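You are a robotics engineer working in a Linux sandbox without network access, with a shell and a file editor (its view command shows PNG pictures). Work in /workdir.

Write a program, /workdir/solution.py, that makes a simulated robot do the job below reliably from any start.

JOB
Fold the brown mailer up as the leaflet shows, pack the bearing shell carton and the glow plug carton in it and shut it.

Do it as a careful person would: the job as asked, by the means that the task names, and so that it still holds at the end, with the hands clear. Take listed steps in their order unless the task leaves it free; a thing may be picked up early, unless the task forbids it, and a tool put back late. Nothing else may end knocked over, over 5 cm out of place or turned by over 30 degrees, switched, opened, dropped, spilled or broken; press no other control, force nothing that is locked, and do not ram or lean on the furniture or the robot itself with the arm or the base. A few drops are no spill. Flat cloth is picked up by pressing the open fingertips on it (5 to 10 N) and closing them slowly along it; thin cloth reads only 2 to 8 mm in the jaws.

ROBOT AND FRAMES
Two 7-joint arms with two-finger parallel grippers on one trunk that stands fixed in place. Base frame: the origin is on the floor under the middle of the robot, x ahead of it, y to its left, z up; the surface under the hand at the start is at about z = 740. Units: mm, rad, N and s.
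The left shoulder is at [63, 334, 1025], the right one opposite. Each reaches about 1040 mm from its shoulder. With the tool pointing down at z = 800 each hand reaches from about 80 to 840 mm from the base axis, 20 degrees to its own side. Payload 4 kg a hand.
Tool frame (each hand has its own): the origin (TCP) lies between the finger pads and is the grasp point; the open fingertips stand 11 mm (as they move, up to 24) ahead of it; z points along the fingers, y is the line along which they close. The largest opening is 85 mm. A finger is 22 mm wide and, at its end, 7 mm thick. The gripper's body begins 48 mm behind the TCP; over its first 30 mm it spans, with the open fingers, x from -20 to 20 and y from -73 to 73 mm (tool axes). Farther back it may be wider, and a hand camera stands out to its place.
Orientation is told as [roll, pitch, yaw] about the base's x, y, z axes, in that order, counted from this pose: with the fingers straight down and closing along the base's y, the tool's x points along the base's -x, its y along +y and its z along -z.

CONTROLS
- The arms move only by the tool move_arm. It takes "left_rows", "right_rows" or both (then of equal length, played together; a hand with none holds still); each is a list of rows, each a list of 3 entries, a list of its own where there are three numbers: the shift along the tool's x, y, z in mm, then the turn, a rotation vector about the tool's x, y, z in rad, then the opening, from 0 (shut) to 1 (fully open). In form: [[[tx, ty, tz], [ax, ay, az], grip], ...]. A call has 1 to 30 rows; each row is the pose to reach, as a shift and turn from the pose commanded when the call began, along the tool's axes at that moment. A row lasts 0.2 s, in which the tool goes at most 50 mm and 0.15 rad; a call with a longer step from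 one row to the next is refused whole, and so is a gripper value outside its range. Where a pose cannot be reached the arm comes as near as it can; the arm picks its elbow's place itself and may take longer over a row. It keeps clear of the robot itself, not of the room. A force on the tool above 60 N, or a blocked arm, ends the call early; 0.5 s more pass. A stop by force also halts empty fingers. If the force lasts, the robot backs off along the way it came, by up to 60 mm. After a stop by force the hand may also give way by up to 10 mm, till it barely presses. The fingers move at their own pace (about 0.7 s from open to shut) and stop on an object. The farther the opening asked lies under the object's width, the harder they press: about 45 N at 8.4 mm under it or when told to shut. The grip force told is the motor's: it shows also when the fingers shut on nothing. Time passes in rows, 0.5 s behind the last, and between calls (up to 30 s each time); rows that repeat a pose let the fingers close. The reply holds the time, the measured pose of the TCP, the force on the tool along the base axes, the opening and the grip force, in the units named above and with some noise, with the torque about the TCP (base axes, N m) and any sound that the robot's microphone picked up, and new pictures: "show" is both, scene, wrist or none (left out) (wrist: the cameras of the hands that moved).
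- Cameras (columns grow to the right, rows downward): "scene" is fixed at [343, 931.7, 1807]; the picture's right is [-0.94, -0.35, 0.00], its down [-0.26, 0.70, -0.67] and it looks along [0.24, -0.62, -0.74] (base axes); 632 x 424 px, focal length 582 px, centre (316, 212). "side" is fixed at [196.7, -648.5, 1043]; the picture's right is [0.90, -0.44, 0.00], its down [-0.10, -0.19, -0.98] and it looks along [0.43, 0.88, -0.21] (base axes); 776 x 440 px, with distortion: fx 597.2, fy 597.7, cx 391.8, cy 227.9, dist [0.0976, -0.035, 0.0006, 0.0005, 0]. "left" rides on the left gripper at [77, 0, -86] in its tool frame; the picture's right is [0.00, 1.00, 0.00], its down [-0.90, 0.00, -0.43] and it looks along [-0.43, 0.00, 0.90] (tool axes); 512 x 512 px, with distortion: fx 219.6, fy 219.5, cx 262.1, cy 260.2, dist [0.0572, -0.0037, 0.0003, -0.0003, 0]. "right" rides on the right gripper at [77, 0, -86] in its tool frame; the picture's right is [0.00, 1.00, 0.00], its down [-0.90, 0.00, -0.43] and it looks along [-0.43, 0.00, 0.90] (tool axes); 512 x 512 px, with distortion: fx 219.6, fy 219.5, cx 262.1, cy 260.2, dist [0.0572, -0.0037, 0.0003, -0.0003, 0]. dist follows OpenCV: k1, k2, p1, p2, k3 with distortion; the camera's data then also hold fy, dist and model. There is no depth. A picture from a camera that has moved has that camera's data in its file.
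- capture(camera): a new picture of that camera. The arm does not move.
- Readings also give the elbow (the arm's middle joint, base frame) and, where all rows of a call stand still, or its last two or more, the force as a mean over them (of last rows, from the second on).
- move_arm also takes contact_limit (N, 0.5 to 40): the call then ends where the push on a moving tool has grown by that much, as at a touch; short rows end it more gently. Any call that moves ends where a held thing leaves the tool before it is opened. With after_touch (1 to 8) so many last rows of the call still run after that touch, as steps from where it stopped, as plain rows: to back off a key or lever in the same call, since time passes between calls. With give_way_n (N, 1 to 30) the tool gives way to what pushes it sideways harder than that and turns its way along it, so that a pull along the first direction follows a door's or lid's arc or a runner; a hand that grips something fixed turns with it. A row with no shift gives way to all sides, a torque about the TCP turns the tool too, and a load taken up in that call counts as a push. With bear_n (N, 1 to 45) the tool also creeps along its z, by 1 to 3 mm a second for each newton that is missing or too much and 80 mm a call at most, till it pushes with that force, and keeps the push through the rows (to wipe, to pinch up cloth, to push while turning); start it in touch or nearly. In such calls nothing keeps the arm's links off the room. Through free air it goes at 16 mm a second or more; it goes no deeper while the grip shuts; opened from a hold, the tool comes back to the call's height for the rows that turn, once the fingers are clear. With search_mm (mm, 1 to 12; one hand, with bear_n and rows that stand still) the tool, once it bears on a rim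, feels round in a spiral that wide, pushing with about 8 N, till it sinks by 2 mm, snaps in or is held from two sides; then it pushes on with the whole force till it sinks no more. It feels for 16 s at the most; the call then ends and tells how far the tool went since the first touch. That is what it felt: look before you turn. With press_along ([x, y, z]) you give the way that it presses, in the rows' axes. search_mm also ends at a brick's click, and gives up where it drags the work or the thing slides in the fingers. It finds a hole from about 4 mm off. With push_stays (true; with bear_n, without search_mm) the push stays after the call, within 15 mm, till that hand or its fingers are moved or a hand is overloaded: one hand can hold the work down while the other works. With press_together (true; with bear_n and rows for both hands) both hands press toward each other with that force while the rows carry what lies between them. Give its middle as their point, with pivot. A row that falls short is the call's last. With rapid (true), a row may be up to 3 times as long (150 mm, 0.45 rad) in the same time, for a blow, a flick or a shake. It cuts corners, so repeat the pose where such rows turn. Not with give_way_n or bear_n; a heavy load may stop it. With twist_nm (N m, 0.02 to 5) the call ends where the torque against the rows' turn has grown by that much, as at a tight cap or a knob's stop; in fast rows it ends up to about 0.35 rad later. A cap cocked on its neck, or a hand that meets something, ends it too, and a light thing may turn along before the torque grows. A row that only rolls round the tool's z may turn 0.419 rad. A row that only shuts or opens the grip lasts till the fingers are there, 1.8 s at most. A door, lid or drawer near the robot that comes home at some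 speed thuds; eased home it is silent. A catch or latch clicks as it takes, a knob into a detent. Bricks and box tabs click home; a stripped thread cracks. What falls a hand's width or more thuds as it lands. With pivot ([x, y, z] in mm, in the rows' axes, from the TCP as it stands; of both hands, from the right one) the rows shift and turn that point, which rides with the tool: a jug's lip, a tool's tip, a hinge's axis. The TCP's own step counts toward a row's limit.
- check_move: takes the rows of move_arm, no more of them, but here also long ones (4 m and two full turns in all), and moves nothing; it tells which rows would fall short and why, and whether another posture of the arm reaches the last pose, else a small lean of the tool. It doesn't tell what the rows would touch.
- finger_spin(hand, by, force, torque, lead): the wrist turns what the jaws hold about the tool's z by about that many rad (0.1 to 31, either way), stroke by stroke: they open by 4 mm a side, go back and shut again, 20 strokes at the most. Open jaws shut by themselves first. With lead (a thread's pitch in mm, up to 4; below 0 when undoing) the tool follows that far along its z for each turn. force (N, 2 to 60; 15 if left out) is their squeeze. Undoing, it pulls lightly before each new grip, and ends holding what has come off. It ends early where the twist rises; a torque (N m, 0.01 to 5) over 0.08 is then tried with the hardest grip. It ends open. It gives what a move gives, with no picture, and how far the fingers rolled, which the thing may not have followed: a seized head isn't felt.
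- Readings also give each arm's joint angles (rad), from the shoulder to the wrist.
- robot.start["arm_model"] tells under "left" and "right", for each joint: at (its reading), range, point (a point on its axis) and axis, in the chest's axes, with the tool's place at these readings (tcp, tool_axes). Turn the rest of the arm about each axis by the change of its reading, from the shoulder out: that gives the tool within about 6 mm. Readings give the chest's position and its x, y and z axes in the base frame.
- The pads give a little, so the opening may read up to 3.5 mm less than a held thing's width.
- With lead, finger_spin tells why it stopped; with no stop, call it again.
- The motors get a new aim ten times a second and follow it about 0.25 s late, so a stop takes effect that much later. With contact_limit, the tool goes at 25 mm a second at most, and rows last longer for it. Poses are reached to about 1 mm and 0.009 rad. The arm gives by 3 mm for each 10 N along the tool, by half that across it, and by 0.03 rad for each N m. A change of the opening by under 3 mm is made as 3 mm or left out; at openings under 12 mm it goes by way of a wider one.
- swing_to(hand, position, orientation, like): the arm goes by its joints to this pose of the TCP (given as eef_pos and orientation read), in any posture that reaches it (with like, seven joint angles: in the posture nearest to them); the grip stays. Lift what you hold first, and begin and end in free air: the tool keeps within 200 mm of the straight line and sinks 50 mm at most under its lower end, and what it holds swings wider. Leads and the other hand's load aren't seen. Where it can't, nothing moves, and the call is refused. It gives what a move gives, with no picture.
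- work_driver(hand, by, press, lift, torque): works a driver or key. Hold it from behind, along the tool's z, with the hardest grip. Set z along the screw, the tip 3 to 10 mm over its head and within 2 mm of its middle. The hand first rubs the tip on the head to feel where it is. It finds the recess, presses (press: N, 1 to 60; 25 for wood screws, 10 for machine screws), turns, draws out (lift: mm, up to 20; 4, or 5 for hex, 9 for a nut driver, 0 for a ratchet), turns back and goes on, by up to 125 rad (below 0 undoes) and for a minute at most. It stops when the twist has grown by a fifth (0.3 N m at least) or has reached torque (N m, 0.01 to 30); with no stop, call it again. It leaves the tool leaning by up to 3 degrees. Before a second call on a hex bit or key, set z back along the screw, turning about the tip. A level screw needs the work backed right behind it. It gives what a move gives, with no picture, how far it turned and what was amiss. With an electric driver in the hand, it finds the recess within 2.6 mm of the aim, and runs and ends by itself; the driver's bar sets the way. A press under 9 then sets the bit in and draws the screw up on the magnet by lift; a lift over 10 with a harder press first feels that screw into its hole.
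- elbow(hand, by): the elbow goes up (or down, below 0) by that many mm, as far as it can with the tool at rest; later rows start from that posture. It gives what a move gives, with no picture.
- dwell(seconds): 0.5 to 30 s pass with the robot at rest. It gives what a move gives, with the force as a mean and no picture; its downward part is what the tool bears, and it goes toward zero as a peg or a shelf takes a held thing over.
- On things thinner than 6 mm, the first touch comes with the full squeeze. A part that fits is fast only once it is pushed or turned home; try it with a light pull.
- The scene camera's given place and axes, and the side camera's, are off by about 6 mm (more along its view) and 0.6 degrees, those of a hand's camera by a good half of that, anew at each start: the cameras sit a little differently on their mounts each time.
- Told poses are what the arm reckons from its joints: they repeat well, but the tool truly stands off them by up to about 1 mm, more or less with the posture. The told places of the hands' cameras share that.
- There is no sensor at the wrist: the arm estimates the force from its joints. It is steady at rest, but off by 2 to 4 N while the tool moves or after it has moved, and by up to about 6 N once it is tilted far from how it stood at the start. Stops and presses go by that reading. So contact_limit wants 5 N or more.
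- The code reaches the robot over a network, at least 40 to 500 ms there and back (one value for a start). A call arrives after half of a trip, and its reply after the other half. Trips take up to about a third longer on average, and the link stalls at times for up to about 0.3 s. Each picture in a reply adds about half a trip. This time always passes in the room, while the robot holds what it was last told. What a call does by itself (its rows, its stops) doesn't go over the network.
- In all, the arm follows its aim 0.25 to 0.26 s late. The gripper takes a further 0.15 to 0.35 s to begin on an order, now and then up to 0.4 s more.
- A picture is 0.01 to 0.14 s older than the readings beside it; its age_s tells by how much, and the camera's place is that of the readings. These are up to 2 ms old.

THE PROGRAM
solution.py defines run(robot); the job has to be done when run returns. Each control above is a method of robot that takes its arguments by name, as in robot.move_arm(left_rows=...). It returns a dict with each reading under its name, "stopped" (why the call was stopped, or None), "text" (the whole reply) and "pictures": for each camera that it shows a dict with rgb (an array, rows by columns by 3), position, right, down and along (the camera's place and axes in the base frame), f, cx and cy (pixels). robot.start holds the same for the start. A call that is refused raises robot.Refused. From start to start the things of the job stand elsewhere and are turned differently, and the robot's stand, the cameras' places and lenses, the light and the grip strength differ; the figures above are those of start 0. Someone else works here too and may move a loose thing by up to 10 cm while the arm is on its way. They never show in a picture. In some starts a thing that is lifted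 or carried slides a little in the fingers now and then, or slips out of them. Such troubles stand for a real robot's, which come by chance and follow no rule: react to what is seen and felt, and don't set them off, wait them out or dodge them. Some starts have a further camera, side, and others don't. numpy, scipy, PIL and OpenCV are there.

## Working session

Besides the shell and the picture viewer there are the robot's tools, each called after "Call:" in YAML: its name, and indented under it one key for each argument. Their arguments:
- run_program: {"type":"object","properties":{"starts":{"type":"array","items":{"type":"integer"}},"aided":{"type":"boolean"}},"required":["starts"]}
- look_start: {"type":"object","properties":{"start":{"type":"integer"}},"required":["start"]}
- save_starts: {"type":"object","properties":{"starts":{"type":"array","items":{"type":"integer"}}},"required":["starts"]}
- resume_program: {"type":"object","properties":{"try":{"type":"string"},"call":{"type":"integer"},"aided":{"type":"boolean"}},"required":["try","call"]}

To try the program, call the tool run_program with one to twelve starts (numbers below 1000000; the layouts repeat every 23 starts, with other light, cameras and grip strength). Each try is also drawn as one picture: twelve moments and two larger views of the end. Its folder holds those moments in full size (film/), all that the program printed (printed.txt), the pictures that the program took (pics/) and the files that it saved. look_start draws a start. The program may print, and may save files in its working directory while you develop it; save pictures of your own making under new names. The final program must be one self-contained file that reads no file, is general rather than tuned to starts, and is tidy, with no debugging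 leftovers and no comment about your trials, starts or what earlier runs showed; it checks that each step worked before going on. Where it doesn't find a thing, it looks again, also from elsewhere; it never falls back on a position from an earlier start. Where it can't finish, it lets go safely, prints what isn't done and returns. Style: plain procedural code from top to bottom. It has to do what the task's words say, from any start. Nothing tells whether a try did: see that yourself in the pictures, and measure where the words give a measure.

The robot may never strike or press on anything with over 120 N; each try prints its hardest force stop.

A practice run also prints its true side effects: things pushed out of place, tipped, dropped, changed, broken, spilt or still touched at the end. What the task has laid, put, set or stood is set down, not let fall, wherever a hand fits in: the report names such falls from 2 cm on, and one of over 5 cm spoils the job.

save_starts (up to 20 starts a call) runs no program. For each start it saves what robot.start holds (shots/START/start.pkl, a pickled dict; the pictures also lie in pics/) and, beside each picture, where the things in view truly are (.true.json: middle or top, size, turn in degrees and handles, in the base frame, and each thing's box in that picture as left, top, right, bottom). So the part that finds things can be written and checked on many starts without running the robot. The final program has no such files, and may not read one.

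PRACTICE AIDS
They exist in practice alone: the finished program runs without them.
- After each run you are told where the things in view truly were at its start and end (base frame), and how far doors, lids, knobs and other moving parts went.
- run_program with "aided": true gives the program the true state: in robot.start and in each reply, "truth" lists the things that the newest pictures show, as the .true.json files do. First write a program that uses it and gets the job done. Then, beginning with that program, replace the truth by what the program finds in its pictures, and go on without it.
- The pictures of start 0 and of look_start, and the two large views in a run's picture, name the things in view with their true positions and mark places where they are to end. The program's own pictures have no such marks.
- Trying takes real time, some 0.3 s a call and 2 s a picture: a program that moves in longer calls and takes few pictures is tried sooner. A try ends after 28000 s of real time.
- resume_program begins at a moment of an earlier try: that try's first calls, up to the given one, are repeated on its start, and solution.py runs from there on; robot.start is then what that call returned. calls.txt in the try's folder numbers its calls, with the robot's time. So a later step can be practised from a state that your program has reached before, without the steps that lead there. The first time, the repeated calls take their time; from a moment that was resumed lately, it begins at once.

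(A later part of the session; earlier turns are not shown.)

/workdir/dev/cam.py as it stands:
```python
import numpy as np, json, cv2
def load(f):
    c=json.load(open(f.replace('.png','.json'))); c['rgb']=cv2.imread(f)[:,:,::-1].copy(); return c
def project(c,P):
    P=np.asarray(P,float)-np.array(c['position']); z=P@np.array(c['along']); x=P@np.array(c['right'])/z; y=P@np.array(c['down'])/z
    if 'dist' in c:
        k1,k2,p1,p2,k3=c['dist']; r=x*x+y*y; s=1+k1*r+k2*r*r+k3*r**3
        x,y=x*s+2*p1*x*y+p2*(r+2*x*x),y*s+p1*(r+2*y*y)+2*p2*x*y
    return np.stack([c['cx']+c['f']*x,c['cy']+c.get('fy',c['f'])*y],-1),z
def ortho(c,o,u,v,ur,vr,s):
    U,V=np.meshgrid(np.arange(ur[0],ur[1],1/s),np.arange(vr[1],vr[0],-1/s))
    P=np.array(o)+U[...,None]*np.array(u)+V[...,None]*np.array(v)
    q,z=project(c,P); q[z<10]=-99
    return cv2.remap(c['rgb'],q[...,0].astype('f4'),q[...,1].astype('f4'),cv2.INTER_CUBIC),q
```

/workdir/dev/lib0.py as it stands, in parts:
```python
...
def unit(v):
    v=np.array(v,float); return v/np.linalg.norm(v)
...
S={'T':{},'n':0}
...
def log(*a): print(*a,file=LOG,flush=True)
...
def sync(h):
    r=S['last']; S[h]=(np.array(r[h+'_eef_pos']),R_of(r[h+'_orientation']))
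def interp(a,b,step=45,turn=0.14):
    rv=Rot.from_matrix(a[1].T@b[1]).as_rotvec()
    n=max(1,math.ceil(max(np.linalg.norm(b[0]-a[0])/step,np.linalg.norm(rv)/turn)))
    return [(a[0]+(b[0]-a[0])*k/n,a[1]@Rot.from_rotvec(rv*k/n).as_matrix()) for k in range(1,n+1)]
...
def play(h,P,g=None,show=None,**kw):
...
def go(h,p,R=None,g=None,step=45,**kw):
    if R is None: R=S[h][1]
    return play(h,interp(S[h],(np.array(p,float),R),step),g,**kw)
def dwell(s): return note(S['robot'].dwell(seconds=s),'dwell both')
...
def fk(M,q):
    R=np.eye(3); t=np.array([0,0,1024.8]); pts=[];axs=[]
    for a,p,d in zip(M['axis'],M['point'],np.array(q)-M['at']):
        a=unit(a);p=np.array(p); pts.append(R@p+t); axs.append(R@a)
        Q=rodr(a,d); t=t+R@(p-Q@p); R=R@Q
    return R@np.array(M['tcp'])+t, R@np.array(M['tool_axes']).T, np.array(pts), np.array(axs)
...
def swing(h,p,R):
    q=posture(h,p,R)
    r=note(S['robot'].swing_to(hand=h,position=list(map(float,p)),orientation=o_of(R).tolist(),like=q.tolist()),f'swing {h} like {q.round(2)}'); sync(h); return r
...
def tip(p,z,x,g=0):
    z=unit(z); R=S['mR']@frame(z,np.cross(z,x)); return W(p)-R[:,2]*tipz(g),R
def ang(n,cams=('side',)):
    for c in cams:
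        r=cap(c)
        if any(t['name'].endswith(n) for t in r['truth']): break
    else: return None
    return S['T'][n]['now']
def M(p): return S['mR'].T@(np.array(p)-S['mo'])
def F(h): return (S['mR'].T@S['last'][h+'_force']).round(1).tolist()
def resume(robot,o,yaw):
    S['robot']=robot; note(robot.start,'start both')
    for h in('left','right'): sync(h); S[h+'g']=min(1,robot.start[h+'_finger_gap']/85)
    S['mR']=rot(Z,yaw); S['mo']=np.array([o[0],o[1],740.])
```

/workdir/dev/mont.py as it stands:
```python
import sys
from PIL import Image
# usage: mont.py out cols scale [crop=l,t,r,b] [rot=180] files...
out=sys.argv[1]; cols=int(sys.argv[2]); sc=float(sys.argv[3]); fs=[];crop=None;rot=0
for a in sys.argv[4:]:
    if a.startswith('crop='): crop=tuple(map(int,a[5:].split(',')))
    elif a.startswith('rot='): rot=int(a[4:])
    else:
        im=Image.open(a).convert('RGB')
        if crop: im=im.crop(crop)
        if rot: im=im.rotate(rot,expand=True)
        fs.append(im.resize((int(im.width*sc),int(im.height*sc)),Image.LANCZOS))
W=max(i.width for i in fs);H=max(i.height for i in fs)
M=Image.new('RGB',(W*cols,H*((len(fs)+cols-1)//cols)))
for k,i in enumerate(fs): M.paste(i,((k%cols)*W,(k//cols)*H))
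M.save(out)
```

Call:
resume_program:
  try: "008_start6"
  call: 6
  aided: true

```text
start 6: the program ran to its end; ended at 63 s after 19 calls; force stops 0; side effects: spares is still touched; picture: runs/010_start6/film.png
truly, at the start (base frame, mm): brown mailer middle [501.0, 14.0, 741.0], turned -104.0 degrees; bearing shell carton middle [423.0, -357.0, 750.0], turned 4.0 degrees; brown mailer inside top [505.0, 13.0, 743.0], turned -104.0 degrees; glow plug carton middle [567.0, 432.0, 751.0], turned -157.0 degrees; brown mailer left inner wall middle [554.0, 219.0, 741.0], turned to 0.0 degrees (shut 90.0, open 0.0); brown mailer left wall top middle [545.0, 184.0, 741.0], turned to 0.0 degrees (shut 90.0, open 0.0); brown mailer left front ear middle [440.0, 163.0, 741.0], turned to -0.0 degrees (shut 90.0, open 0.0); brown mailer left outer wall middle [536.0, 147.0, 741.0], turned to 0.0 degrees (shut 90.0, open 0.0); brown mailer right wall top middle [458.0, -155.0, 741.0], turned to 0.0 degrees (shut 90.0, open 0.0); brown mailer right outer wall middle [467.0, -119.0, 741.0], turned to 0.0 degrees (shut 90.0, open 0.0); brown mailer right inner wall middle [448.0, -191.0, 741.0], turned to 0.0 degrees (shut 90.0, open 0.0); brown mailer right front ear middle [376.0, -86.0, 741.0], turned to -0.0 degrees (shut 90.0, open 0.0); brown mailer right back ear middle [563.0, -135.0, 741.0], turned to 0.0 degrees (shut 90.0, open 0.0); brown mailer left back ear middle [627.0, 115.0, 741.0], turned to 0.0 degrees (shut 90.0, open 0.0); brown mailer front wall middle [407.0, 39.0, 741.0], turned to 0.0 degrees (shut 90.0, open 0.0); brown mailer back wall middle [596.0, -10.0, 741.0], turned to -0.0 degrees (shut 90.0, open 0.0)
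truly, at the end (base frame, mm): brown mailer middle [502.0, 14.0, 742.0], turned -104.0 degrees; bearing shell carton middle [423.0, -357.0, 750.0], turned 4.0 degrees; brown mailer inside top [506.0, 13.0, 743.0], turned -104.0 degrees; glow plug carton middle [567.0, 432.0, 751.0], turned -157.0 degrees; brown mailer front wall middle [407.0, 38.0, 742.0], turned to 0.1 degrees (shut 90.0, open 0.0); brown mailer back wall middle [597.0, -11.0, 741.0], turned to 0.0 degrees (shut 90.0, open 0.0); brown mailer left back ear middle [627.0, 115.0, 742.0], turned to 0.0 degrees (shut 90.0, open 0.0); brown mailer left outer wall middle [536.0, 147.0, 742.0], turned to 0.0 degrees (shut 90.0, open 0.0); brown mailer right front ear middle [376.0, -87.0, 742.0], turned to 0.9 degrees (shut 90.0, open 0.0); brown mailer lid middle [690.0, -34.0, 742.0], turned to 0.0 degrees (shut 90.0, open 0.0); brown mailer left wall top middle [545.0, 183.0, 742.0], turned to -0.0 degrees (shut 90.0, open 0.0); brown mailer left front ear middle [440.0, 162.0, 742.0], turned to 0.9 degrees (shut 90.0, open 0.0); brown mailer right back ear middle [564.0, -135.0, 742.0], turned to 0.0 degrees (shut 90.0, open 0.0); brown mailer right outer wall middle [468.0, -120.0, 742.0], turned to 0.0 degrees (shut 90.0, open 0.0); brown mailer left lid wing middle [720.0, 79.0, 742.0], turned to 0.0 degrees (shut 90.0, open 0.0); brown mailer left inner wall middle [554.0, 219.0, 742.0], turned to -0.0 degrees (shut 90.0, open 0.0)
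truly, parts that move: brown mailer left inner wall turns from 90 (shut) to 0 (open) degrees: 0 at the start, 0 to 0 on the way, -0 at the end; brown mailer left wall top turns from 90 (shut) to 0 (open) degrees: 0 at the start, 0 to 0 on the way, -0 at the end; brown mailer left front ear turns from 90 (shut) to 0 (open) degrees: -0 at the start, -0 to 0.9 on the way, 0.9 at the end; brown mailer left outer wall turns from 90 (shut) to 0 (open) degrees: 0 at the start, 0 to 0.9 on the way, 0 at the end; brown mailer right wall top turns from 90 (shut) to 0 (open) degrees: 0 at the start, 0 to 0 on the way, -0 at the end; brown mailer right outer wall turns from 90 (shut) to 0 (open) degrees: 0 at the start, 0 to 0.8 on the way, 0 at the end; brown mailer right inner wall turns from 90 (shut) to 0 (open) degrees: 0 at the start, 0 to 0 on the way, 0 at the end; brown mailer right front ear turns from 90 (shut) to 0 (open) degrees: -0 at the start, -0 to 0.9 on the way, 0.9 at the end
[-100.98788132  -20.04439638   16.4       ]
edge [-90.43948802 -19.71063181  17.        ] [-3.9, -2.5, 1.9]
[-90.2209024  -19.75775215  17.1       ] [-5.7, -1.9, 1.6]
[-89.46828722 -19.87424418  24.1       ] [-3.7, -1.9, -0.2] 4.3
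[-89.07823632 -20.18707048  31.7       ] [-3.3, -1.6, -2.0] 5.3
[-88.01279484 -19.9135116   40.1       ] [-6.1, -1.3, 0.4] 6.5
[-83.57432837 -19.90958657  48.5       ] [-2.1, -1.6, 1.7] 0.1
free 0.1
free 0.1
```

```bash
cd /workdir; d=$(ls -d runs/* | tail -1); python3 dev/mont.py pics/a.png 2 2 crop=200,170,620,400 $(ls $d/pics/*side.png | tail -6 | head -4)
```

```text
(no output)
```

View /workdir/pics/a.png

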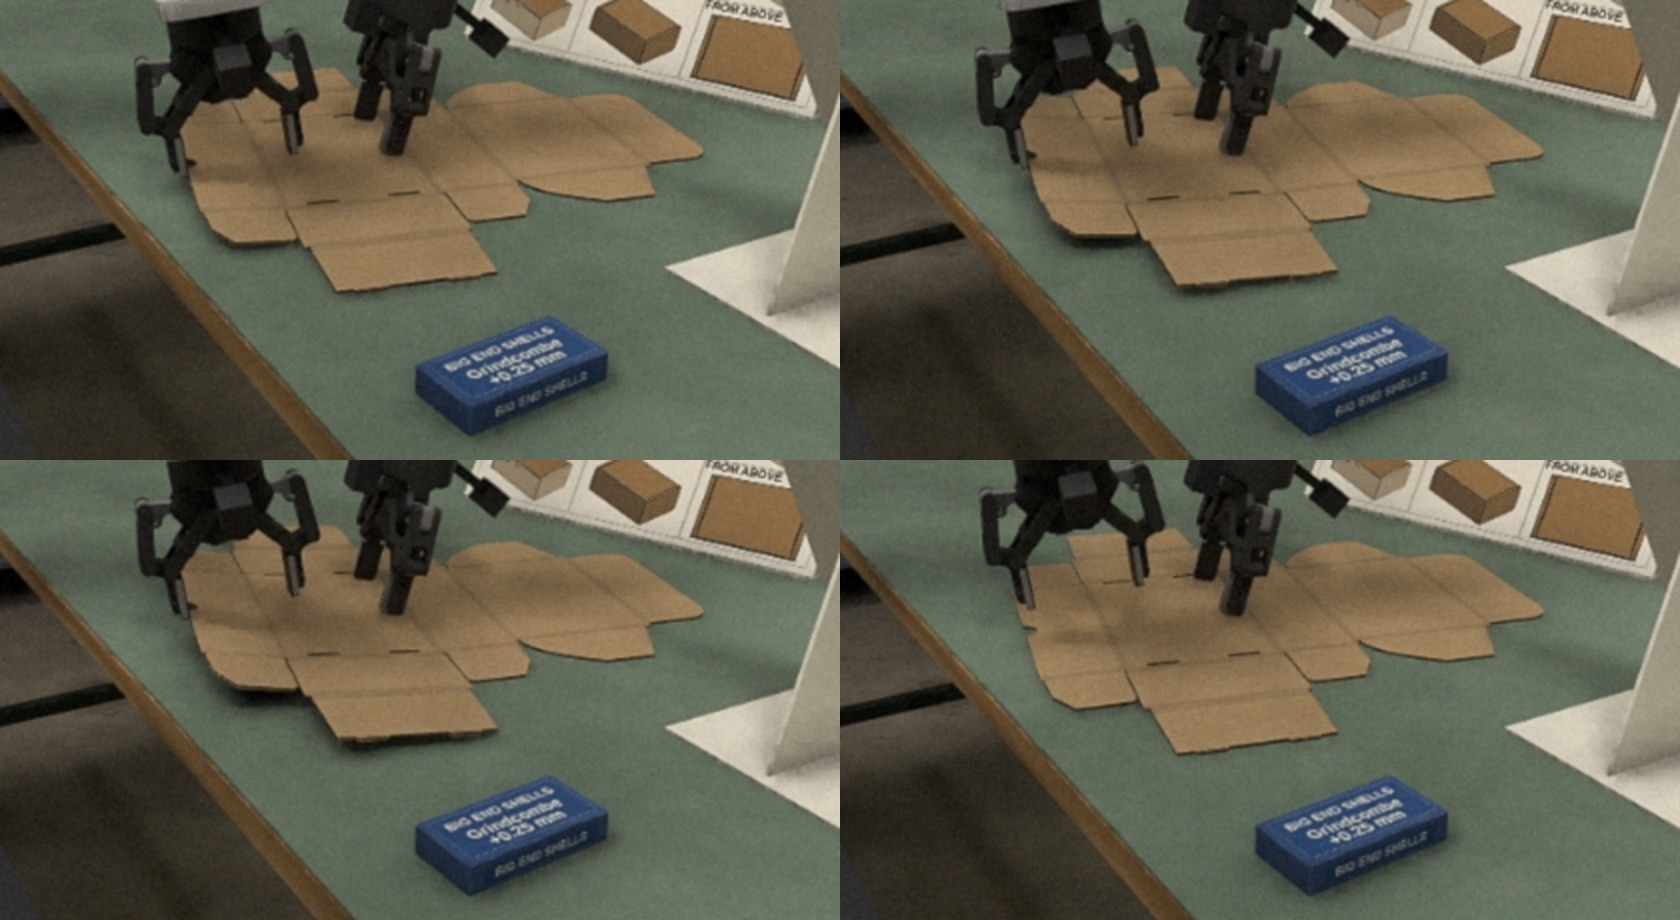

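```bash
cd /workdir; cat > dev/e4.py <<'E'
def run(robot):
    resume(robot,(501.5,13.5),-14.4)
    zl=[-0.3,0,-1]; xl=[1,0,0]
    go('left',*tip([45,50,30],zl,xl,1))
    go('right',*tip([-100,-65,100],[0.12,0,-1],[0,-1,0],1))
    go('left',*tip([-35,50,20],zl,xl,1))
    go('left',*tip([-35,50,-5],zl,xl,1),step=5,contact_limit=6); sync('left')
    go('left',*S['left'],bear_n=30,push_stays=True); dwell(1)
    zr=unit([0.12,0,-1]); xr=[0,-1,0]
    go('right',*tip([-100,-65,20],zr,xr,1),g=1)
    go('right',*tip([-100,-65,0],zr,xr,1),step=5,contact_limit=6); sync('right'); print(M(S['right'][0]))
    go('right',S['right'][0]+[0,0,.5])
    go('right',S['right'][0]+S['mR']@[20,0,0],step=3,contact_limit=6); sync('right')
    p0,R=S['right']; print('edge', M(p0),F('right'))
    pa=(R.T@S['mR'][:,0]).tolist()
    play('right',[(p0,R)]*4,bear_n=8,press_along=pa); sync('right'); print(M(S['right'][0]),F('right'))
    for k in range(4):
        p0=S['right'][0]
        a,b=math.radians(10*k),math.radians(10*k+10)
        play('right',[(p0+S['mR']@[68*(math.cos(a)-math.cos(t)),0,68*(math.sin(t)-math.sin(a))],R) for t in np.linspace(a,b,4)[1:]],bear_n=7,press_along=pa); sync('right')
        print(M(S['right'][0]),F('right'),ang('front wall',('side','scene')))
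    p0=S['right'][0]
    go('right',p0+S['mR']@[10,0,-5],step=5)
    print(M(S['right'][0]),F('right'),ang('front wall',('side','scene')))
    go('right',S['right'][0]-S['mR']@[40,0,0],step=20)
    print('free',ang('front wall',('side','scene')))
    dwell(10)
    print('free',ang('front wall',('side','scene')))
E
cat dev/lib0.py dev/e4.py > solution.py
```

```text
(no output)
```

Call:
resume_program:
  try: "008_start6"
  call: 6
  aided: true

```text
start 6: the program ran to its end; ended at 66 s after 25 calls; force stops 0; side effects: spares is still touched; picture: runs/011_start6/film.png
truly, at the start (base frame, mm): brown mailer middle [501.0, 14.0, 741.0], turned -104.0 degrees; bearing shell carton middle [423.0, -357.0, 750.0], turned 4.0 degrees; brown mailer inside top [505.0, 13.0, 743.0], turned -104.0 degrees; glow plug carton middle [567.0, 432.0, 751.0], turned -157.0 degrees; brown mailer left inner wall middle [554.0, 219.0, 741.0], turned to 0.0 degrees (shut 90.0, open 0.0); brown mailer left wall top middle [545.0, 184.0, 741.0], turned to 0.0 degrees (shut 90.0, open 0.0); brown mailer left front ear middle [440.0, 163.0, 741.0], turned to -0.0 degrees (shut 90.0, open 0.0); brown mailer left outer wall middle [536.0, 147.0, 741.0], turned to 0.0 degrees (shut 90.0, open 0.0); brown mailer right wall top middle [458.0, -155.0, 741.0], turned to 0.0 degrees (shut 90.0, open 0.0); brown mailer right outer wall middle [467.0, -119.0, 741.0], turned to 0.0 degrees (shut 90.0, open 0.0); brown mailer right inner wall middle [448.0, -191.0, 741.0], turned to 0.0 degrees (shut 90.0, open 0.0); brown mailer right front ear middle [376.0, -86.0, 741.0], turned to -0.0 degrees (shut 90.0, open 0.0); brown mailer right back ear middle [563.0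, -135.0, 741.0], turned to 0.0 degrees (shut 90.0, open 0.0); brown mailer left back ear middle [627.0, 115.0, 741.0], turned to 0.0 degrees (shut 90.0, open 0.0); brown mailer front wall middle [407.0, 39.0, 741.0], turned to 0.0 degrees (shut 90.0, open 0.0); brown mailer back wall middle [596.0, -10.0, 741.0], turned to -0.0 degrees (shut 90.0, open 0.0)
truly, at the end (base frame, mm): brown mailer middle [502.0, 16.0, 741.0], turned -104.0 degrees; bearing shell carton middle [423.0, -357.0, 750.0], turned 4.0 degrees; brown mailer inside top [506.0, 15.0, 743.0], turned -104.0 degrees; glow plug carton middle [567.0, 432.0, 751.0], turned -157.0 degrees; brown mailer right front ear middle [378.0, -86.0, 742.0], turned to 0.0 degrees (shut 90.0, open 0.0); brown mailer front wall middle [407.0, 39.0, 742.0], turned to 0.1 degrees (shut 90.0, open 0.0); brown mailer left outer wall middle [535.0, 149.0, 742.0], turned to 0.0 degrees (shut 90.0, open 0.0); brown mailer left front ear middle [439.0, 164.0, 742.0], turned to -0.0 degrees (shut 90.0, open 0.0); brown mailer right outer wall middle [469.0, -118.0, 742.0], turned to 0.0 degrees (shut 90.0, open 0.0); brown mailer left wall top middle [544.0, 185.0, 742.0], turned to -0.0 degrees (shut 90.0, open 0.0); brown mailer back wall middle [598.0, -8.0, 741.0], turned to -0.0 degrees (shut 90.0, open 0.0); brown mailer left back ear middle [627.0, 117.0, 742.0], turned to 0.0 degrees (shut 90.0, open 0.0); brown mailer right wall top middle [460.0, -154.0, 742.0], turned to -0.0 degrees (shut 90.0, open 0.0); brown mailer left inner wall middle [553.0, 221.0, 742.0], turned to -0.0 degrees (shut 90.0, open 0.0); brown mailer right inner wall middle [452.0, -190.0, 742.0], turned to -0.0 degrees (shut 90.0, open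 0.0); brown mailer right back ear middle [565.0, -133.0, 742.0], turned to 0.0 degrees (shut 90.0, open 0.0)
truly, parts that move: brown mailer left inner wall turns from 90 (shut) to 0 (open) degrees: 0 at the start, 0 to 0 on the way, -0 at the end; brown mailer left wall top turns from 90 (shut) to 0 (open) degrees: 0 at the start, 0 to 0 on the way, -0 at the end; brown mailer left front ear turns from 90 (shut) to 0 (open) degrees: -0 at the start, -0 to -0 on the way, -0 at the end; brown mailer left outer wall turns from 90 (shut) to 0 (open) degrees: 0 at the start, 0 to 0 on the way, 0 at the end; brown mailer right wall top turns from 90 (shut) to 0 (open) degrees: 0 at the start, 0 to 0 on the way, -0 at the end; brown mailer right outer wall turns from 90 (shut) to 0 (open) degrees: 0 at the start, 0 to 0 on the way, 0 at the end; brown mailer right inner wall turns from 90 (shut) to 0 (open) degrees: 0 at the start, 0 to 0 on the way, -0 at the end; brown mailer right front ear turns from 90 (shut) to 0 (open) degrees: -0 at the start, -0 to -0 on the way, 0 at the end
[-101.62663916  -64.60314399   16.4       ]
edge [-91.70128082 -65.46178348  16.1       ] [-2.9, -1.3, 2.1]
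[-89.44605292 -65.39895731  16.6       ] [-6.9, -1.9, 0.3]
[-88.13453919 -65.68167934  26.8       ] [-6.0, -1.1, -0.2] 8.8
[-82.24058034 -65.71702173  40.2       ] [-0.4, -1.7, 1.2] 0.1
[-72.25108559 -65.21702716  50.5       ] [-3.4, -3.6, 2.0] 0.1
[-63.32441467 -65.40289371  60.5       ] [-1.4, -1.3, 1.5] 0.1
[-53.32441467 -65.40289371  55.5       ] [-2.2, -2.1, 2.3] 0.1
free 0.1
free 0.1
```

```bash
cd /workdir; cat > dev/e4.py <<'E'
def run(robot):
    resume(robot,(501.5,13.5),-14.4)
    zl=[-0.45,0,-1]; xl=[1,0,0]
    go('left',*tip([45,25,30],zl,xl,1))
    zr=unit([0.0,0,-1]); xr=[1,0,0]
    go('right',*tip([-250,25,100],zr,xr,0),g=0)
    swing('right',*tip([-200,25,100],zr,[-1,0,0],0)); xr=[-1,0,0]
    go('left',*tip([-25,25,20],zl,xl,1))
    go('left',*tip([-25,25,-5],zl,xl,1),step=5,contact_limit=6); sync('left')
    go('left',*S['left'],bear_n=40,push_stays=True); dwell(1)
    go('right',*tip([-150,25,10],zr,xr),g=0)
    go('right',*tip([-150,25,-5],zr,xr),step=5,contact_limit=6); sync('right'); print(M(S['right'][0]))
    go('right',S['right'][0]+S['mR']@[20,0,0],step=3,contact_limit=8); sync('right')
    p0,R=S['right']; print('edge', M(p0),F('right'))
    pa=(R.T@S['mR'][:,0]).tolist()
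    play('right',[(p0,R)]*4,bear_n=14,press_along=pa); sync('right'); print(M(S['right'][0]),F('right'))
    for k in range(4):
        p0=S['right'][0]
        a,b=math.radians(10*k),math.radians(10*k+10)
        pa=(R.T@S['mR']@[math.cos(b),0,-math.sin(b)]).tolist()
        play('right',[(p0+S['mR']@[68*(math.cos(a)-math.cos(t)),0,68*(math.sin(t)-math.sin(a))],R) for t in np.linspace(a,b,4)[1:]],bear_n=14,press_along=pa); sync('right')
        print(M(S['right'][0]),F('right'),ang('front wall',('side','scene')))
    go('right',S['right'][0]-S['mR']@[40,0,0],step=20)
    print('free',ang('front wall',('side','scene')))
    dwell(10)
    print('free',ang('front wall',('side','scene')))
E
cat dev/lib0.py dev/e4.py > solution.py
```

```text
(no output)
```

Call:
resume_program:
  try: "008_start6"
  call: 6
  aided: true

```text
start 6: the program ran to its end; ended at 75 s after 23 calls; force stops 0; side effects: spares is still touched; picture: runs/012_start6/film.png
truly, at the start (base frame, mm): brown mailer middle [501.0, 14.0, 741.0], turned -104.0 degrees; bearing shell carton middle [423.0, -357.0, 750.0], turned 4.0 degrees; brown mailer inside top [505.0, 13.0, 743.0], turned -104.0 degrees; glow plug carton middle [567.0, 432.0, 751.0], turned -157.0 degrees; brown mailer left inner wall middle [554.0, 219.0, 741.0], turned to 0.0 degrees (shut 90.0, open 0.0); brown mailer left wall top middle [545.0, 184.0, 741.0], turned to 0.0 degrees (shut 90.0, open 0.0); brown mailer left front ear middle [440.0, 163.0, 741.0], turned to -0.0 degrees (shut 90.0, open 0.0); brown mailer left outer wall middle [536.0, 147.0, 741.0], turned to 0.0 degrees (shut 90.0, open 0.0); brown mailer right wall top middle [458.0, -155.0, 741.0], turned to 0.0 degrees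 (shut 90.0, open 0.0); brown mailer right outer wall middle [467.0, -119.0, 741.0], turned to 0.0 degrees (shut 90.0, open 0.0); brown mailer right inner wall middle [448.0, -191.0, 741.0], turned to 0.0 degrees (shut 90.0, open 0.0); brown mailer right front ear middle [376.0, -86.0, 741.0], turned to -0.0 degrees (shut 90.0, open 0.0); brown mailer right back ear middle [563.0, -135.0, 741.0], turned to 0.0 degrees (shut 90.0, open 0.0); brown mailer left back ear middle [627.0, 115.0, 741.0], turned to 0.0 degrees (shut 90.0, open 0.0); brown mailer front wall middle [407.0, 39.0, 741.0], turned to 0.0 degrees (shut 90.0, open 0.0); brown mailer back wall middle [596.0, -10.0, 741.0], turned to -0.0 degrees (shut 90.0, open 0.0)
truly, at the end (base frame, mm): brown mailer middle [499.0, 14.0, 741.0], turned -105.0 degrees; bearing shell carton middle [423.0, -357.0, 750.0], turned 4.0 degrees; brown mailer inside top [503.0, 13.0, 743.0], turned -105.0 degrees; glow plug carton middle [567.0, 432.0, 751.0], turned -157.0 degrees; brown mailer front wall middle [406.0, 38.0, 751.0], turned to 15.6 degrees (shut 90.0, open 0.0); brown mailer left outer wall middle [534.0, 147.0, 741.0], turned to 0.0 degrees (shut 90.0, open 0.0); brown mailer back wall middle [594.0, -11.0, 741.0], turned to -0.0 degrees (shut 90.0, open 0.0); brown mailer left front ear middle [439.0, 162.0, 750.0], turned to 0.0 degrees (shut 90.0, open 0.0); brown mailer left wall top middle [543.0, 183.0, 742.0], turned to -0.0 degrees (shut 90.0, open 0.0); brown mailer left back ear middle [625.0, 114.0, 742.0], turned to 0.0 degrees (shut 90.0, open 0.0); brown mailer right outer wall middle [465.0, -119.0, 741.0], turned to 0.0 degrees (shut 90.0, open 0.0); brown mailer right front ear middle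 [375.0, -87.0, 750.0], turned to 0.0 degrees (shut 90.0, open 0.0); brown mailer left inner wall middle [552.0, 219.0, 742.0], turned to -0.0 degrees (shut 90.0, open 0.0); brown mailer right back ear middle [561.0, -135.0, 742.0], turned to 0.0 degrees (shut 90.0, open 0.0); brown mailer right wall top middle [456.0, -156.0, 742.0], turned to 0.0 degrees (shut 90.0, open 0.0); brown mailer lid middle [688.0, -35.0, 741.0], turned to -0.0 degrees (shut 90.0, open 0.0)
truly, parts that move: brown mailer left inner wall turns from 90 (shut) to 0 (open) degrees: 0 at the start, 0 to 0 on the way, -0 at the end; brown mailer left wall top turns from 90 (shut) to 0 (open) degrees: 0 at the start, 0 to 0 on the way, -0 at the end; brown mailer left front ear turns from 90 (shut) to 0 (open) degrees: -0 at the start, -0 to -0 on the way, 0 at the end; brown mailer left outer wall turns from 90 (shut) to 0 (open) degrees: 0 at the start, 0 to 0 on the way, 0 at the end; brown mailer right wall top turns from 90 (shut) to 0 (open) degrees: 0 at the start, 0 to 0 on the way, 0 at the end; brown mailer right outer wall turns from 90 (shut) to 0 (open) degrees: 0 at the start, 0 to 0 on the way, 0 at the end; brown mailer right inner wall turns from 90 (shut) to 0 (open) degrees: 0 at the start, 0 to 0 on the way, 0 at the end; brown mailer right front ear turns from 90 (shut) to 0 (open) degrees: -0 at the start, -0 to -0 on the way, 0 at the end
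[-151.23900118   25.28269213   23.9       ]
edge [-144.68405019   24.28138422   23.8       ] [-2.0, -1.5, 1.1]
[-144.3712239    24.67143512   24.        ] [-13.6, -4.4, 5.0]
[-143.69059804   24.43321579   34.2       ] [-14.8, -2.9, 1.5] 8.6
[-141.07018823   24.28007398   45.4       ] [-16.1, -2.6, -0.2] 18.2
[-136.05057187   24.43321295   57.3       ] [-13.8, -4.4, 4.7] 29.4
[-128.87258592   24.6243091    68.4       ] [-14.3, -3.1, 7.6] 40.7
free 15.6
free 15.6
```

```bash
cd /workdir; cat > dev/e4.py <<'E'
def run(robot):
    resume(robot,(499,14),-14.6)
    zl=[-0.45,0,-1]; xl=[1,0,0]
    go('left',*tip([-25,25,20],zl,xl,1))
    go('left',*tip([30,25,20],zl,xl,1))
    go('left',*tip([30,25,-5],zl,xl,1),step=5,contact_limit=6); sync('left')
    go('left',*S['left'],bear_n=35,push_stays=True); dwell(1)
    zr=unit([0.8,0,-1]); xr=[-1,0,0]
    def at(th,r=45):
        t=math.radians(th)
        # leading corner of the tip on the wall's outer face
        c=np.array([-64-r*math.cos(t)-1.5*math.sin(t),25,1.5+r*math.sin(t)-1.5*math.cos(t)])
        up=np.array([-zr[2],0,zr[0]])
        return tip(c-up*11,zr,xr)
    go('right',*tip([-160,25,40],zr,xr),g=0)
    go('right',*tip([-160,25,8],zr,xr))
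    go('right',*tip([-130,25,8],zr,xr),step=10)
    go('right',*tip([-120,25,10],zr,xr),step=10)
    a=40
    for b in (60,90,110,125,140):
        play('right',[at(t) for t in np.arange(a,b+1,5)]); dwell(.5)
        x=ang('front wall',('side','scene')); f=F('right')
        a=b-50 if b>90 else 40
        play('right',[at(t) for t in np.arange(b,a-1,-5)]); dwell(.5)
        print(b,x,f,'->',ang('front wall',('side','scene')),F('right'))
E
cat dev/lib0.py dev/e4.py > solution.py
```

```text
(no output)
```

Call:
resume_program:
  try: "012_start6"
  call: 27
  aided: true

```text
start 6: the program ran to its end; ended at 117 s after 39 calls; force stops 0; side effects: spares is still touched; spares front is still touched; picture: runs/013_start6/film.png
truly, at the start (base frame, mm): brown mailer middle [501.0, 14.0, 741.0], turned -104.0 degrees; bearing shell carton middle [423.0, -357.0, 750.0], turned 4.0 degrees; brown mailer inside top [505.0, 13.0, 743.0], turned -104.0 degrees; glow plug carton middle [567.0, 432.0, 751.0], turned -157.0 degrees; brown mailer left inner wall middle [554.0, 219.0, 741.0], turned to 0.0 degrees (shut 90.0, open 0.0); brown mailer left wall top middle [545.0, 184.0, 741.0], turned to 0.0 degrees (shut 90.0, open 0.0); brown mailer left front ear middle [440.0, 163.0, 741.0], turned to -0.0 degrees (shut 90.0, open 0.0); brown mailer left outer wall middle [536.0, 147.0, 741.0], turned to 0.0 degrees (shut 90.0, open 0.0); brown mailer right wall top middle [458.0, -155.0, 741.0], turned to 0.0 degrees (shut 90.0, open 0.0); brown mailer right outer wall middle [467.0, -119.0, 741.0], turned to 0.0 degrees (shut 90.0, open 0.0); brown mailer right inner wall middle [448.0, -191.0, 741.0], turned to 0.0 degrees (shut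 90.0, open 0.0); brown mailer right front ear middle [376.0, -86.0, 741.0], turned to -0.0 degrees (shut 90.0, open 0.0); brown mailer right back ear middle [563.0, -135.0, 741.0], turned to 0.0 degrees (shut 90.0, open 0.0); brown mailer left back ear middle [627.0, 115.0, 741.0], turned to 0.0 degrees (shut 90.0, open 0.0); brown mailer front wall middle [407.0, 39.0, 741.0], turned to 0.0 degrees (shut 90.0, open 0.0); brown mailer back wall middle [596.0, -10.0, 741.0], turned to -0.0 degrees (shut 90.0, open 0.0)
truly, at the end (base frame, mm): brown mailer middle [501.0, 13.0, 741.0], turned -105.0 degrees; bearing shell carton middle [423.0, -357.0, 750.0], turned 4.0 degrees; brown mailer inside top [505.0, 12.0, 743.0], turned -105.0 degrees; glow plug carton middle [567.0, 432.0, 751.0], turned -157.0 degrees; brown mailer front wall middle [437.0, 30.0, 775.0], turned to 86.0 degrees (shut 90.0, open 0.0); brown mailer back wall middle [596.0, -13.0, 741.0], turned to 0.0 degrees (shut 90.0, open 0.0); brown mailer left front ear middle [470.0, 155.0, 774.0], turned to -0.9 degrees (shut 90.0, open 0.0); brown mailer left outer wall middle [537.0, 146.0, 742.0], turned to 0.0 degrees (shut 90.0, open 0.0); brown mailer left back ear middle [628.0, 112.0, 742.0], turned to 0.0 degrees (shut 90.0, open 0.0); brown mailer left wall top middle [546.0, 182.0, 742.0], turned to 0.0 degrees (shut 90.0, open 0.0); brown mailer right front ear middle [403.0, -94.0, 774.0], turned to -0.9 degrees (shut 90.0, open 0.0); brown mailer right outer wall middle [465.0, -120.0, 742.0], turned to 0.0 degrees (shut 90.0, open 0.0); brown mailer right back ear middle [561.0, -137.0, 742.0], turned to 0.0 degrees (shut 90.0, open 0.0); brown mailer lid middle [688.0, -38.0, 741.0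], turned to -0.0 degrees (shut 90.0, open 0.0); brown mailer left inner wall middle [556.0, 217.0, 742.0], turned to 0.0 degrees (shut 90.0, open 0.0); brown mailer left lid wing middle [720.0, 75.0, 742.0], turned to 0.0 degrees (shut 90.0, open 0.0)
truly, parts that move: brown mailer left inner wall turns from 90 (shut) to 0 (open) degrees: 0 at the start, 0 to 0 on the way, 0 at the end; brown mailer left wall top turns from 90 (shut) to 0 (open) degrees: 0 at the start, 0 to 0 on the way, 0 at the end; brown mailer left front ear turns from 90 (shut) to 0 (open) degrees: -0 at the start, -0.9 to -0 on the way, -0.9 at the end; brown mailer left outer wall turns from 90 (shut) to 0 (open) degrees: 0 at the start, 0 to 0 on the way, 0 at the end; brown mailer right wall top turns from 90 (shut) to 0 (open) degrees: 0 at the start, 0 to 0 on the way, 0 at the end; brown mailer right outer wall turns from 90 (shut) to 0 (open) degrees: 0 at the start, 0 to 0 on the way, 0 at the end; brown mailer right inner wall turns from 90 (shut) to 0 (open) degrees: 0 at the start, 0 to 0 on the way, 0 at the end; brown mailer right front ear turns from 90 (shut) to 0 (open) degrees: -0 at the start, -0.9 to -0 on the way, -0.9 at the end
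60 53.1 [-7.0, -1.6, 0.3] -> 41.7 [-3.3, -0.9, 0.2]
90 83.6 [-5.2, -2.3, 2.2] -> 43.2 [0.1, -3.0, 2.0]
110 103.5 [-4.9, -1.5, 4.1] -> 56.9 [0.5, -2.0, 2.2]
125 118.7 [-2.8, -3.5, 6.5] -> 71.4 [-1.3, -2.9, 2.1]
140 134.6 [-3.8, -1.4, 5.8] -> 86.0 [0.0, -1.7, 3.2]
```

```bash
cd /workdir
python3 - <<'E'
import sys; sys.path.insert(0,'dev')
from cam import *
out=[]
for s in range(23):
    best=None
    for n in ('scene','left','right'):
        c=load(f'shots/{s}/pics/000_{n}.png'); im,q=ortho(c,[0,0,741],[0,-1,0],[1,0,0],(-700,600),(150,1100),.3)
        H,Wd=c['rgb'].shape[:2]
        ok=(q[...,0]>0)&(q[...,0]<Wd)&(q[...,1]>0)&(q[...,1]<(H if n=='scene' else 300))
        if best is None: best=im
        else: best[ok]=im[ok]
    best=best.copy()
    for x in range(200,1100,100): cv2.line(best,(0,int((1100-x)*.3)),(390,int((1100-x)*.3)),(255,255,0) if x==400 else (130,130,130),1) if x in(400,800) else None
    cv2.line(best,(210,0),(210,300),(130,130,130)); cv2.putText(best,str(s),(5,20),0,.7,(255,255,255),2)
    out.append(best)
out+= [out[0]*0]*2
cv2.imwrite('pics/a.png',np.vstack([np.hstack(out[i:i+5]) for i in range(0,25,5)])[:,:,::-1])
E
```

```text
(no output)
```

View /workdir/pics/a.png

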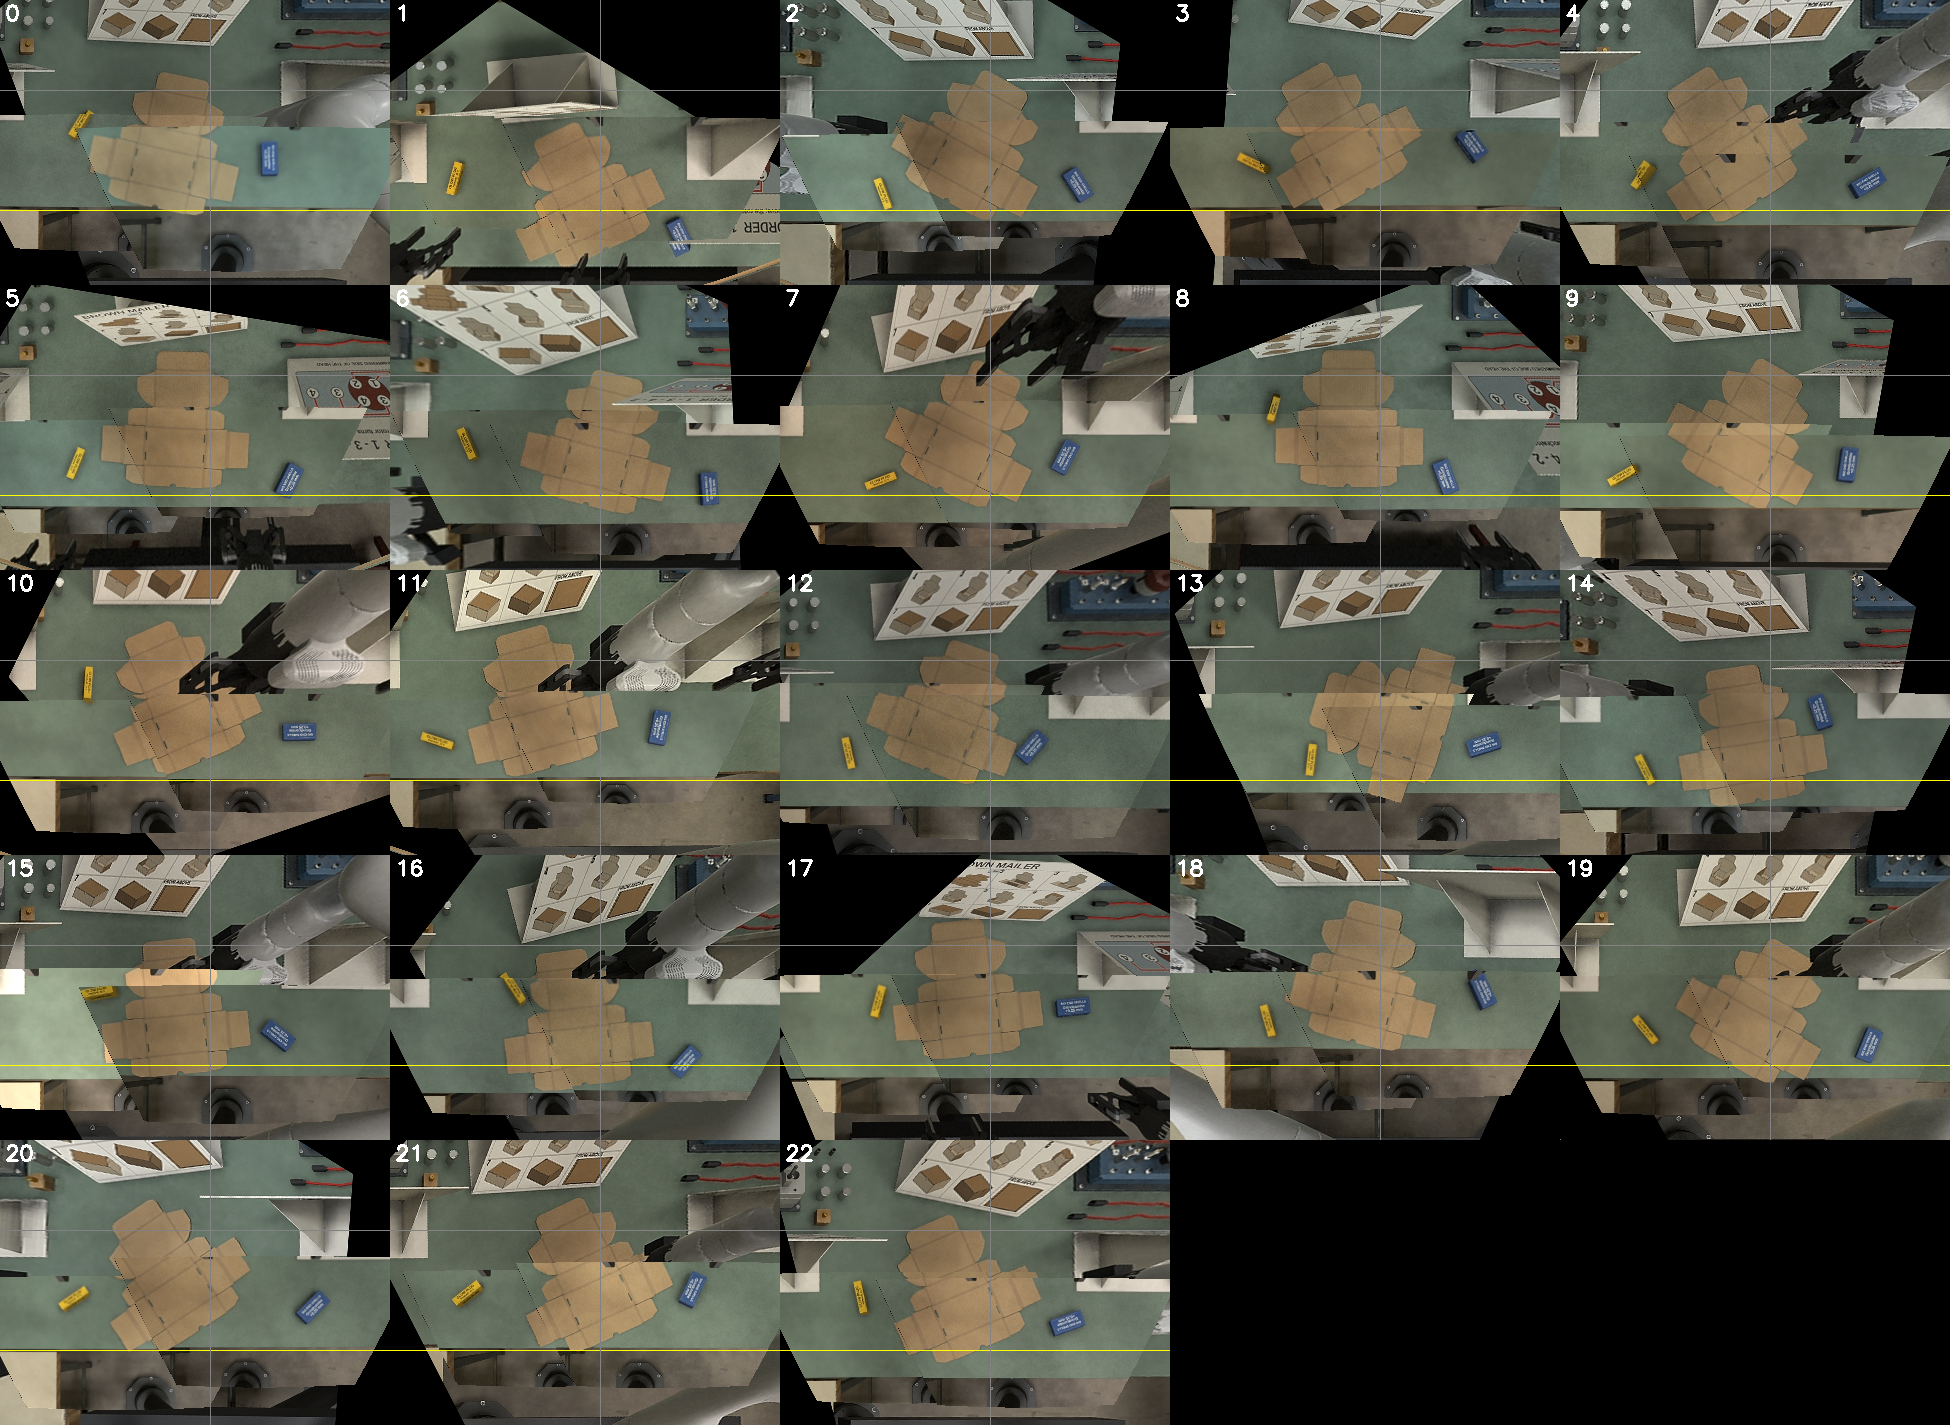

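```bash
cd /workdir
cat > dev/fitik.py <<'E'
import re,sys,pickle,os
os.chdir('/tmp'); exec(open('/workdir/dev/lib0.py').read()); os.chdir('/workdir')
def segs(run,start):
    AM=pickle.load(open(f'shots/{start}/start.pkl','rb'))['arm_model']; last={}; kind=''
    for l in open(f'runs/{run}/log.txt'):
        if l[0]=='#': kind=l
        elif l.startswith('     ') and ' q [' in l:
            h={'l':'left','r':'right'}[l[5]]; q=np.array(eval(l.split(' q ')[1]))
            if h in last and ' move ' in kind and 'reach' not in kind and abs(q-last[h]).max()>.15: yield AM[h],h,last[h],q
            last[h]=q
def track(Mo,q0,q1,w):
    a=fk(Mo,q0)[:2]; b=fk(Mo,q1)[:2]; q=q0.copy()
    for p,R in interp(a,b,15,.05):
        for k in range(2):
            tp,tR,pts,axs=fk(Mo,q); e=np.r_[(p-tp)/400,Rot.from_matrix(R@tR.T).as_rotvec()]
            J=np.vstack([np.cross(axs,tp-pts).T/400,axs.T])*w
            q=q+w*(J.T@np.linalg.solve(J@J.T+1e-6*np.eye(6),e))
    return q
np.set_printoptions(precision=2,suppress=True,linewidth=200)
for run,st in (('005_start8',8),('006_start6',6),('008_start6',6),('009_start6',6),('013_start6',6)):
    for Mo,h,q0,q1 in list(segs(run,st))[:9]:
        print(h[0],q0,q1,'err',(track(Mo,q0,q1,np.ones(7))-q1)[[0,2,4,6]])
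E
python3 dev/fitik.py
```

```text
r [ 0.05  0.61 -0.63  1.34  0.36  1.31  2.46] [-1.15  0.27 -1.18  1.71  0.26  1.33  3.06] err [ 0.4   0.55 -0.17  0.19]
l [ 0.79  0.93  1.42  0.81 -0.98  2.05 -3.06] [ 0.92  1.11  1.38  1.22 -1.04  1.72 -2.89] err [ 0.    0.01 -0.01  0.  ]
l [ 0.92  1.11  1.38  1.22 -1.04  1.72 -2.89] [ 0.7   1.2   1.33  1.37 -1.08  1.56 -2.54] err [-0.   -0.01  0.01 -0.  ]
l [ 0.7   1.2   1.33  1.37 -1.08  1.56 -2.54] [ 0.85  1.14  1.38  1.7  -1.05  1.46 -2.4 ] err [-0. -0.  0. -0.]
l [ 0.85  1.14  1.38  1.7  -1.05  1.46 -2.4 ] [ 1.06  1.18  1.37  1.52 -1.11  1.55 -2.77] err [-0. -0.  0. -0.]
l [ 0.74  1.41  1.59  0.79 -1.46  1.85 -3.06] [ 0.44  1.4   1.54  0.65 -1.41  1.84 -2.92] err [ 0.    0.05 -0.05  0.  ]
l [ 0.44  1.4   1.54  0.65 -1.41  1.84 -2.92] [ 0.87  0.9   1.85  1.76 -0.85  1.67 -2.11] err [-0.04  0.12 -0.08  0.1 ]
l [ 0.87  0.9   1.85  1.76 -0.85  1.67 -2.11] [ 0.3   0.63  0.93  1.92 -1.16  1.78 -2.06] err [ 0.16  0.36 -0.09  0.11]
r [-1.15  0.27 -1.18  1.71  0.26  1.33  3.06] [ 0.14  0.81 -0.79  1.56  0.64  1.04  2.04] err [-0. -0.  0. -0.]
l [ 0.19  0.56 -0.1   1.47 -0.43  1.05  0.16] [ 0.15  0.84 -0.15  1.64 -0.53  0.64  0.4 ] err [-0.01 -0.01  0.01 -0.01]
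r [ 0.62  0.31 -0.23  1.79 -0.01  0.92 -1.07] [ 1.25  0.62  0.28  2.16  0.44  0.17 -1.73] err [-0.   -0.01  0.02 -0.02]
l [ 0.48  0.98 -0.06  0.62 -0.03  1.81 -0.28] [ 0.48  1.13 -0.06  0.89 -0.02  1.41 -0.26] err [-0. -0.  0. -0.]
r [ 0.79  0.44 -0.15  1.57  0.07  1.14 -2.77] [ 0.85  0.71 -0.06  1.78  0.06  0.65 -2.75] err [-0.04 -0.05  0.06 -0.05]
l [-0.33  0.68  0.2   2.17 -1.07  1.49  1.36] [ 0.24  0.77 -0.08  2.16 -1.78  1.12  1.36] err [ 0.  0. -0. -0.]
l [ 0.24  0.77 -0.08  2.16 -1.78  1.12  1.37] [ 0.01  0.61  0.02  2.21 -1.46  1.25  1.23] err [ 0.  0. -0.  0.]
l [ 0.01  0.61  0.02  2.21 -1.45  1.26  1.22] [-0.33  0.68  0.19  2.17 -1.06  1.48  1.36] err [-0.01 -0.01  0.   -0.  ]
r [ 0.46  0.47 -0.07  1.51  0.04  1.16 -0.53] [ 0.22  0.51 -0.44  1.5   0.23  1.18  0.86] err [-0. -0.  0. -0.]
l [-0.33  0.68  0.19  2.17 -1.06  1.48  1.35] [ 0.21  0.78 -0.11  2.16 -1.77  1.11  1.37] err [ 0.01  0.02 -0.   -0.  ]
l [ 0.21  0.78 -0.11  2.16 -1.78  1.1   1.37] [-0.01  0.61  0.    2.21 -1.45  1.25  1.22] err [-0.01 -0.01  0.   -0.  ]
l [-0.    0.61  0.    2.2  -1.45  1.25  1.22] [-0.36  0.68  0.16  2.17 -1.05  1.46  1.34] err [ 0.01  0.01 -0.    0.  ]
r [ 0.22  0.51 -0.44  1.5   0.23  1.18  0.86] [ 0.46  0.49 -0.06  1.53  0.03  1.13 -0.54] err [-0. -0.  0. -0.]
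l [-0.36  0.68  0.16  2.16 -1.05  1.46  1.34] [-0.01  0.61 -0.    2.2  -1.45  1.25  1.22] err [-0.01 -0.01  0.   -0.  ]
l [ 0.46  1.1  -0.15  1.07  0.01  1.38 -0.3 ] [ 0.46  1.25 -0.13  0.71  0.01  1.62 -0.29] err [-0. -0.  0. -0.]
r [1.62 0.83 0.43 1.79 0.53 0.64 1.13] [1.62 0.92 0.38 1.79 0.67 0.63 0.93] err [ 0.06  0.1  -0.12  0.1 ]
```

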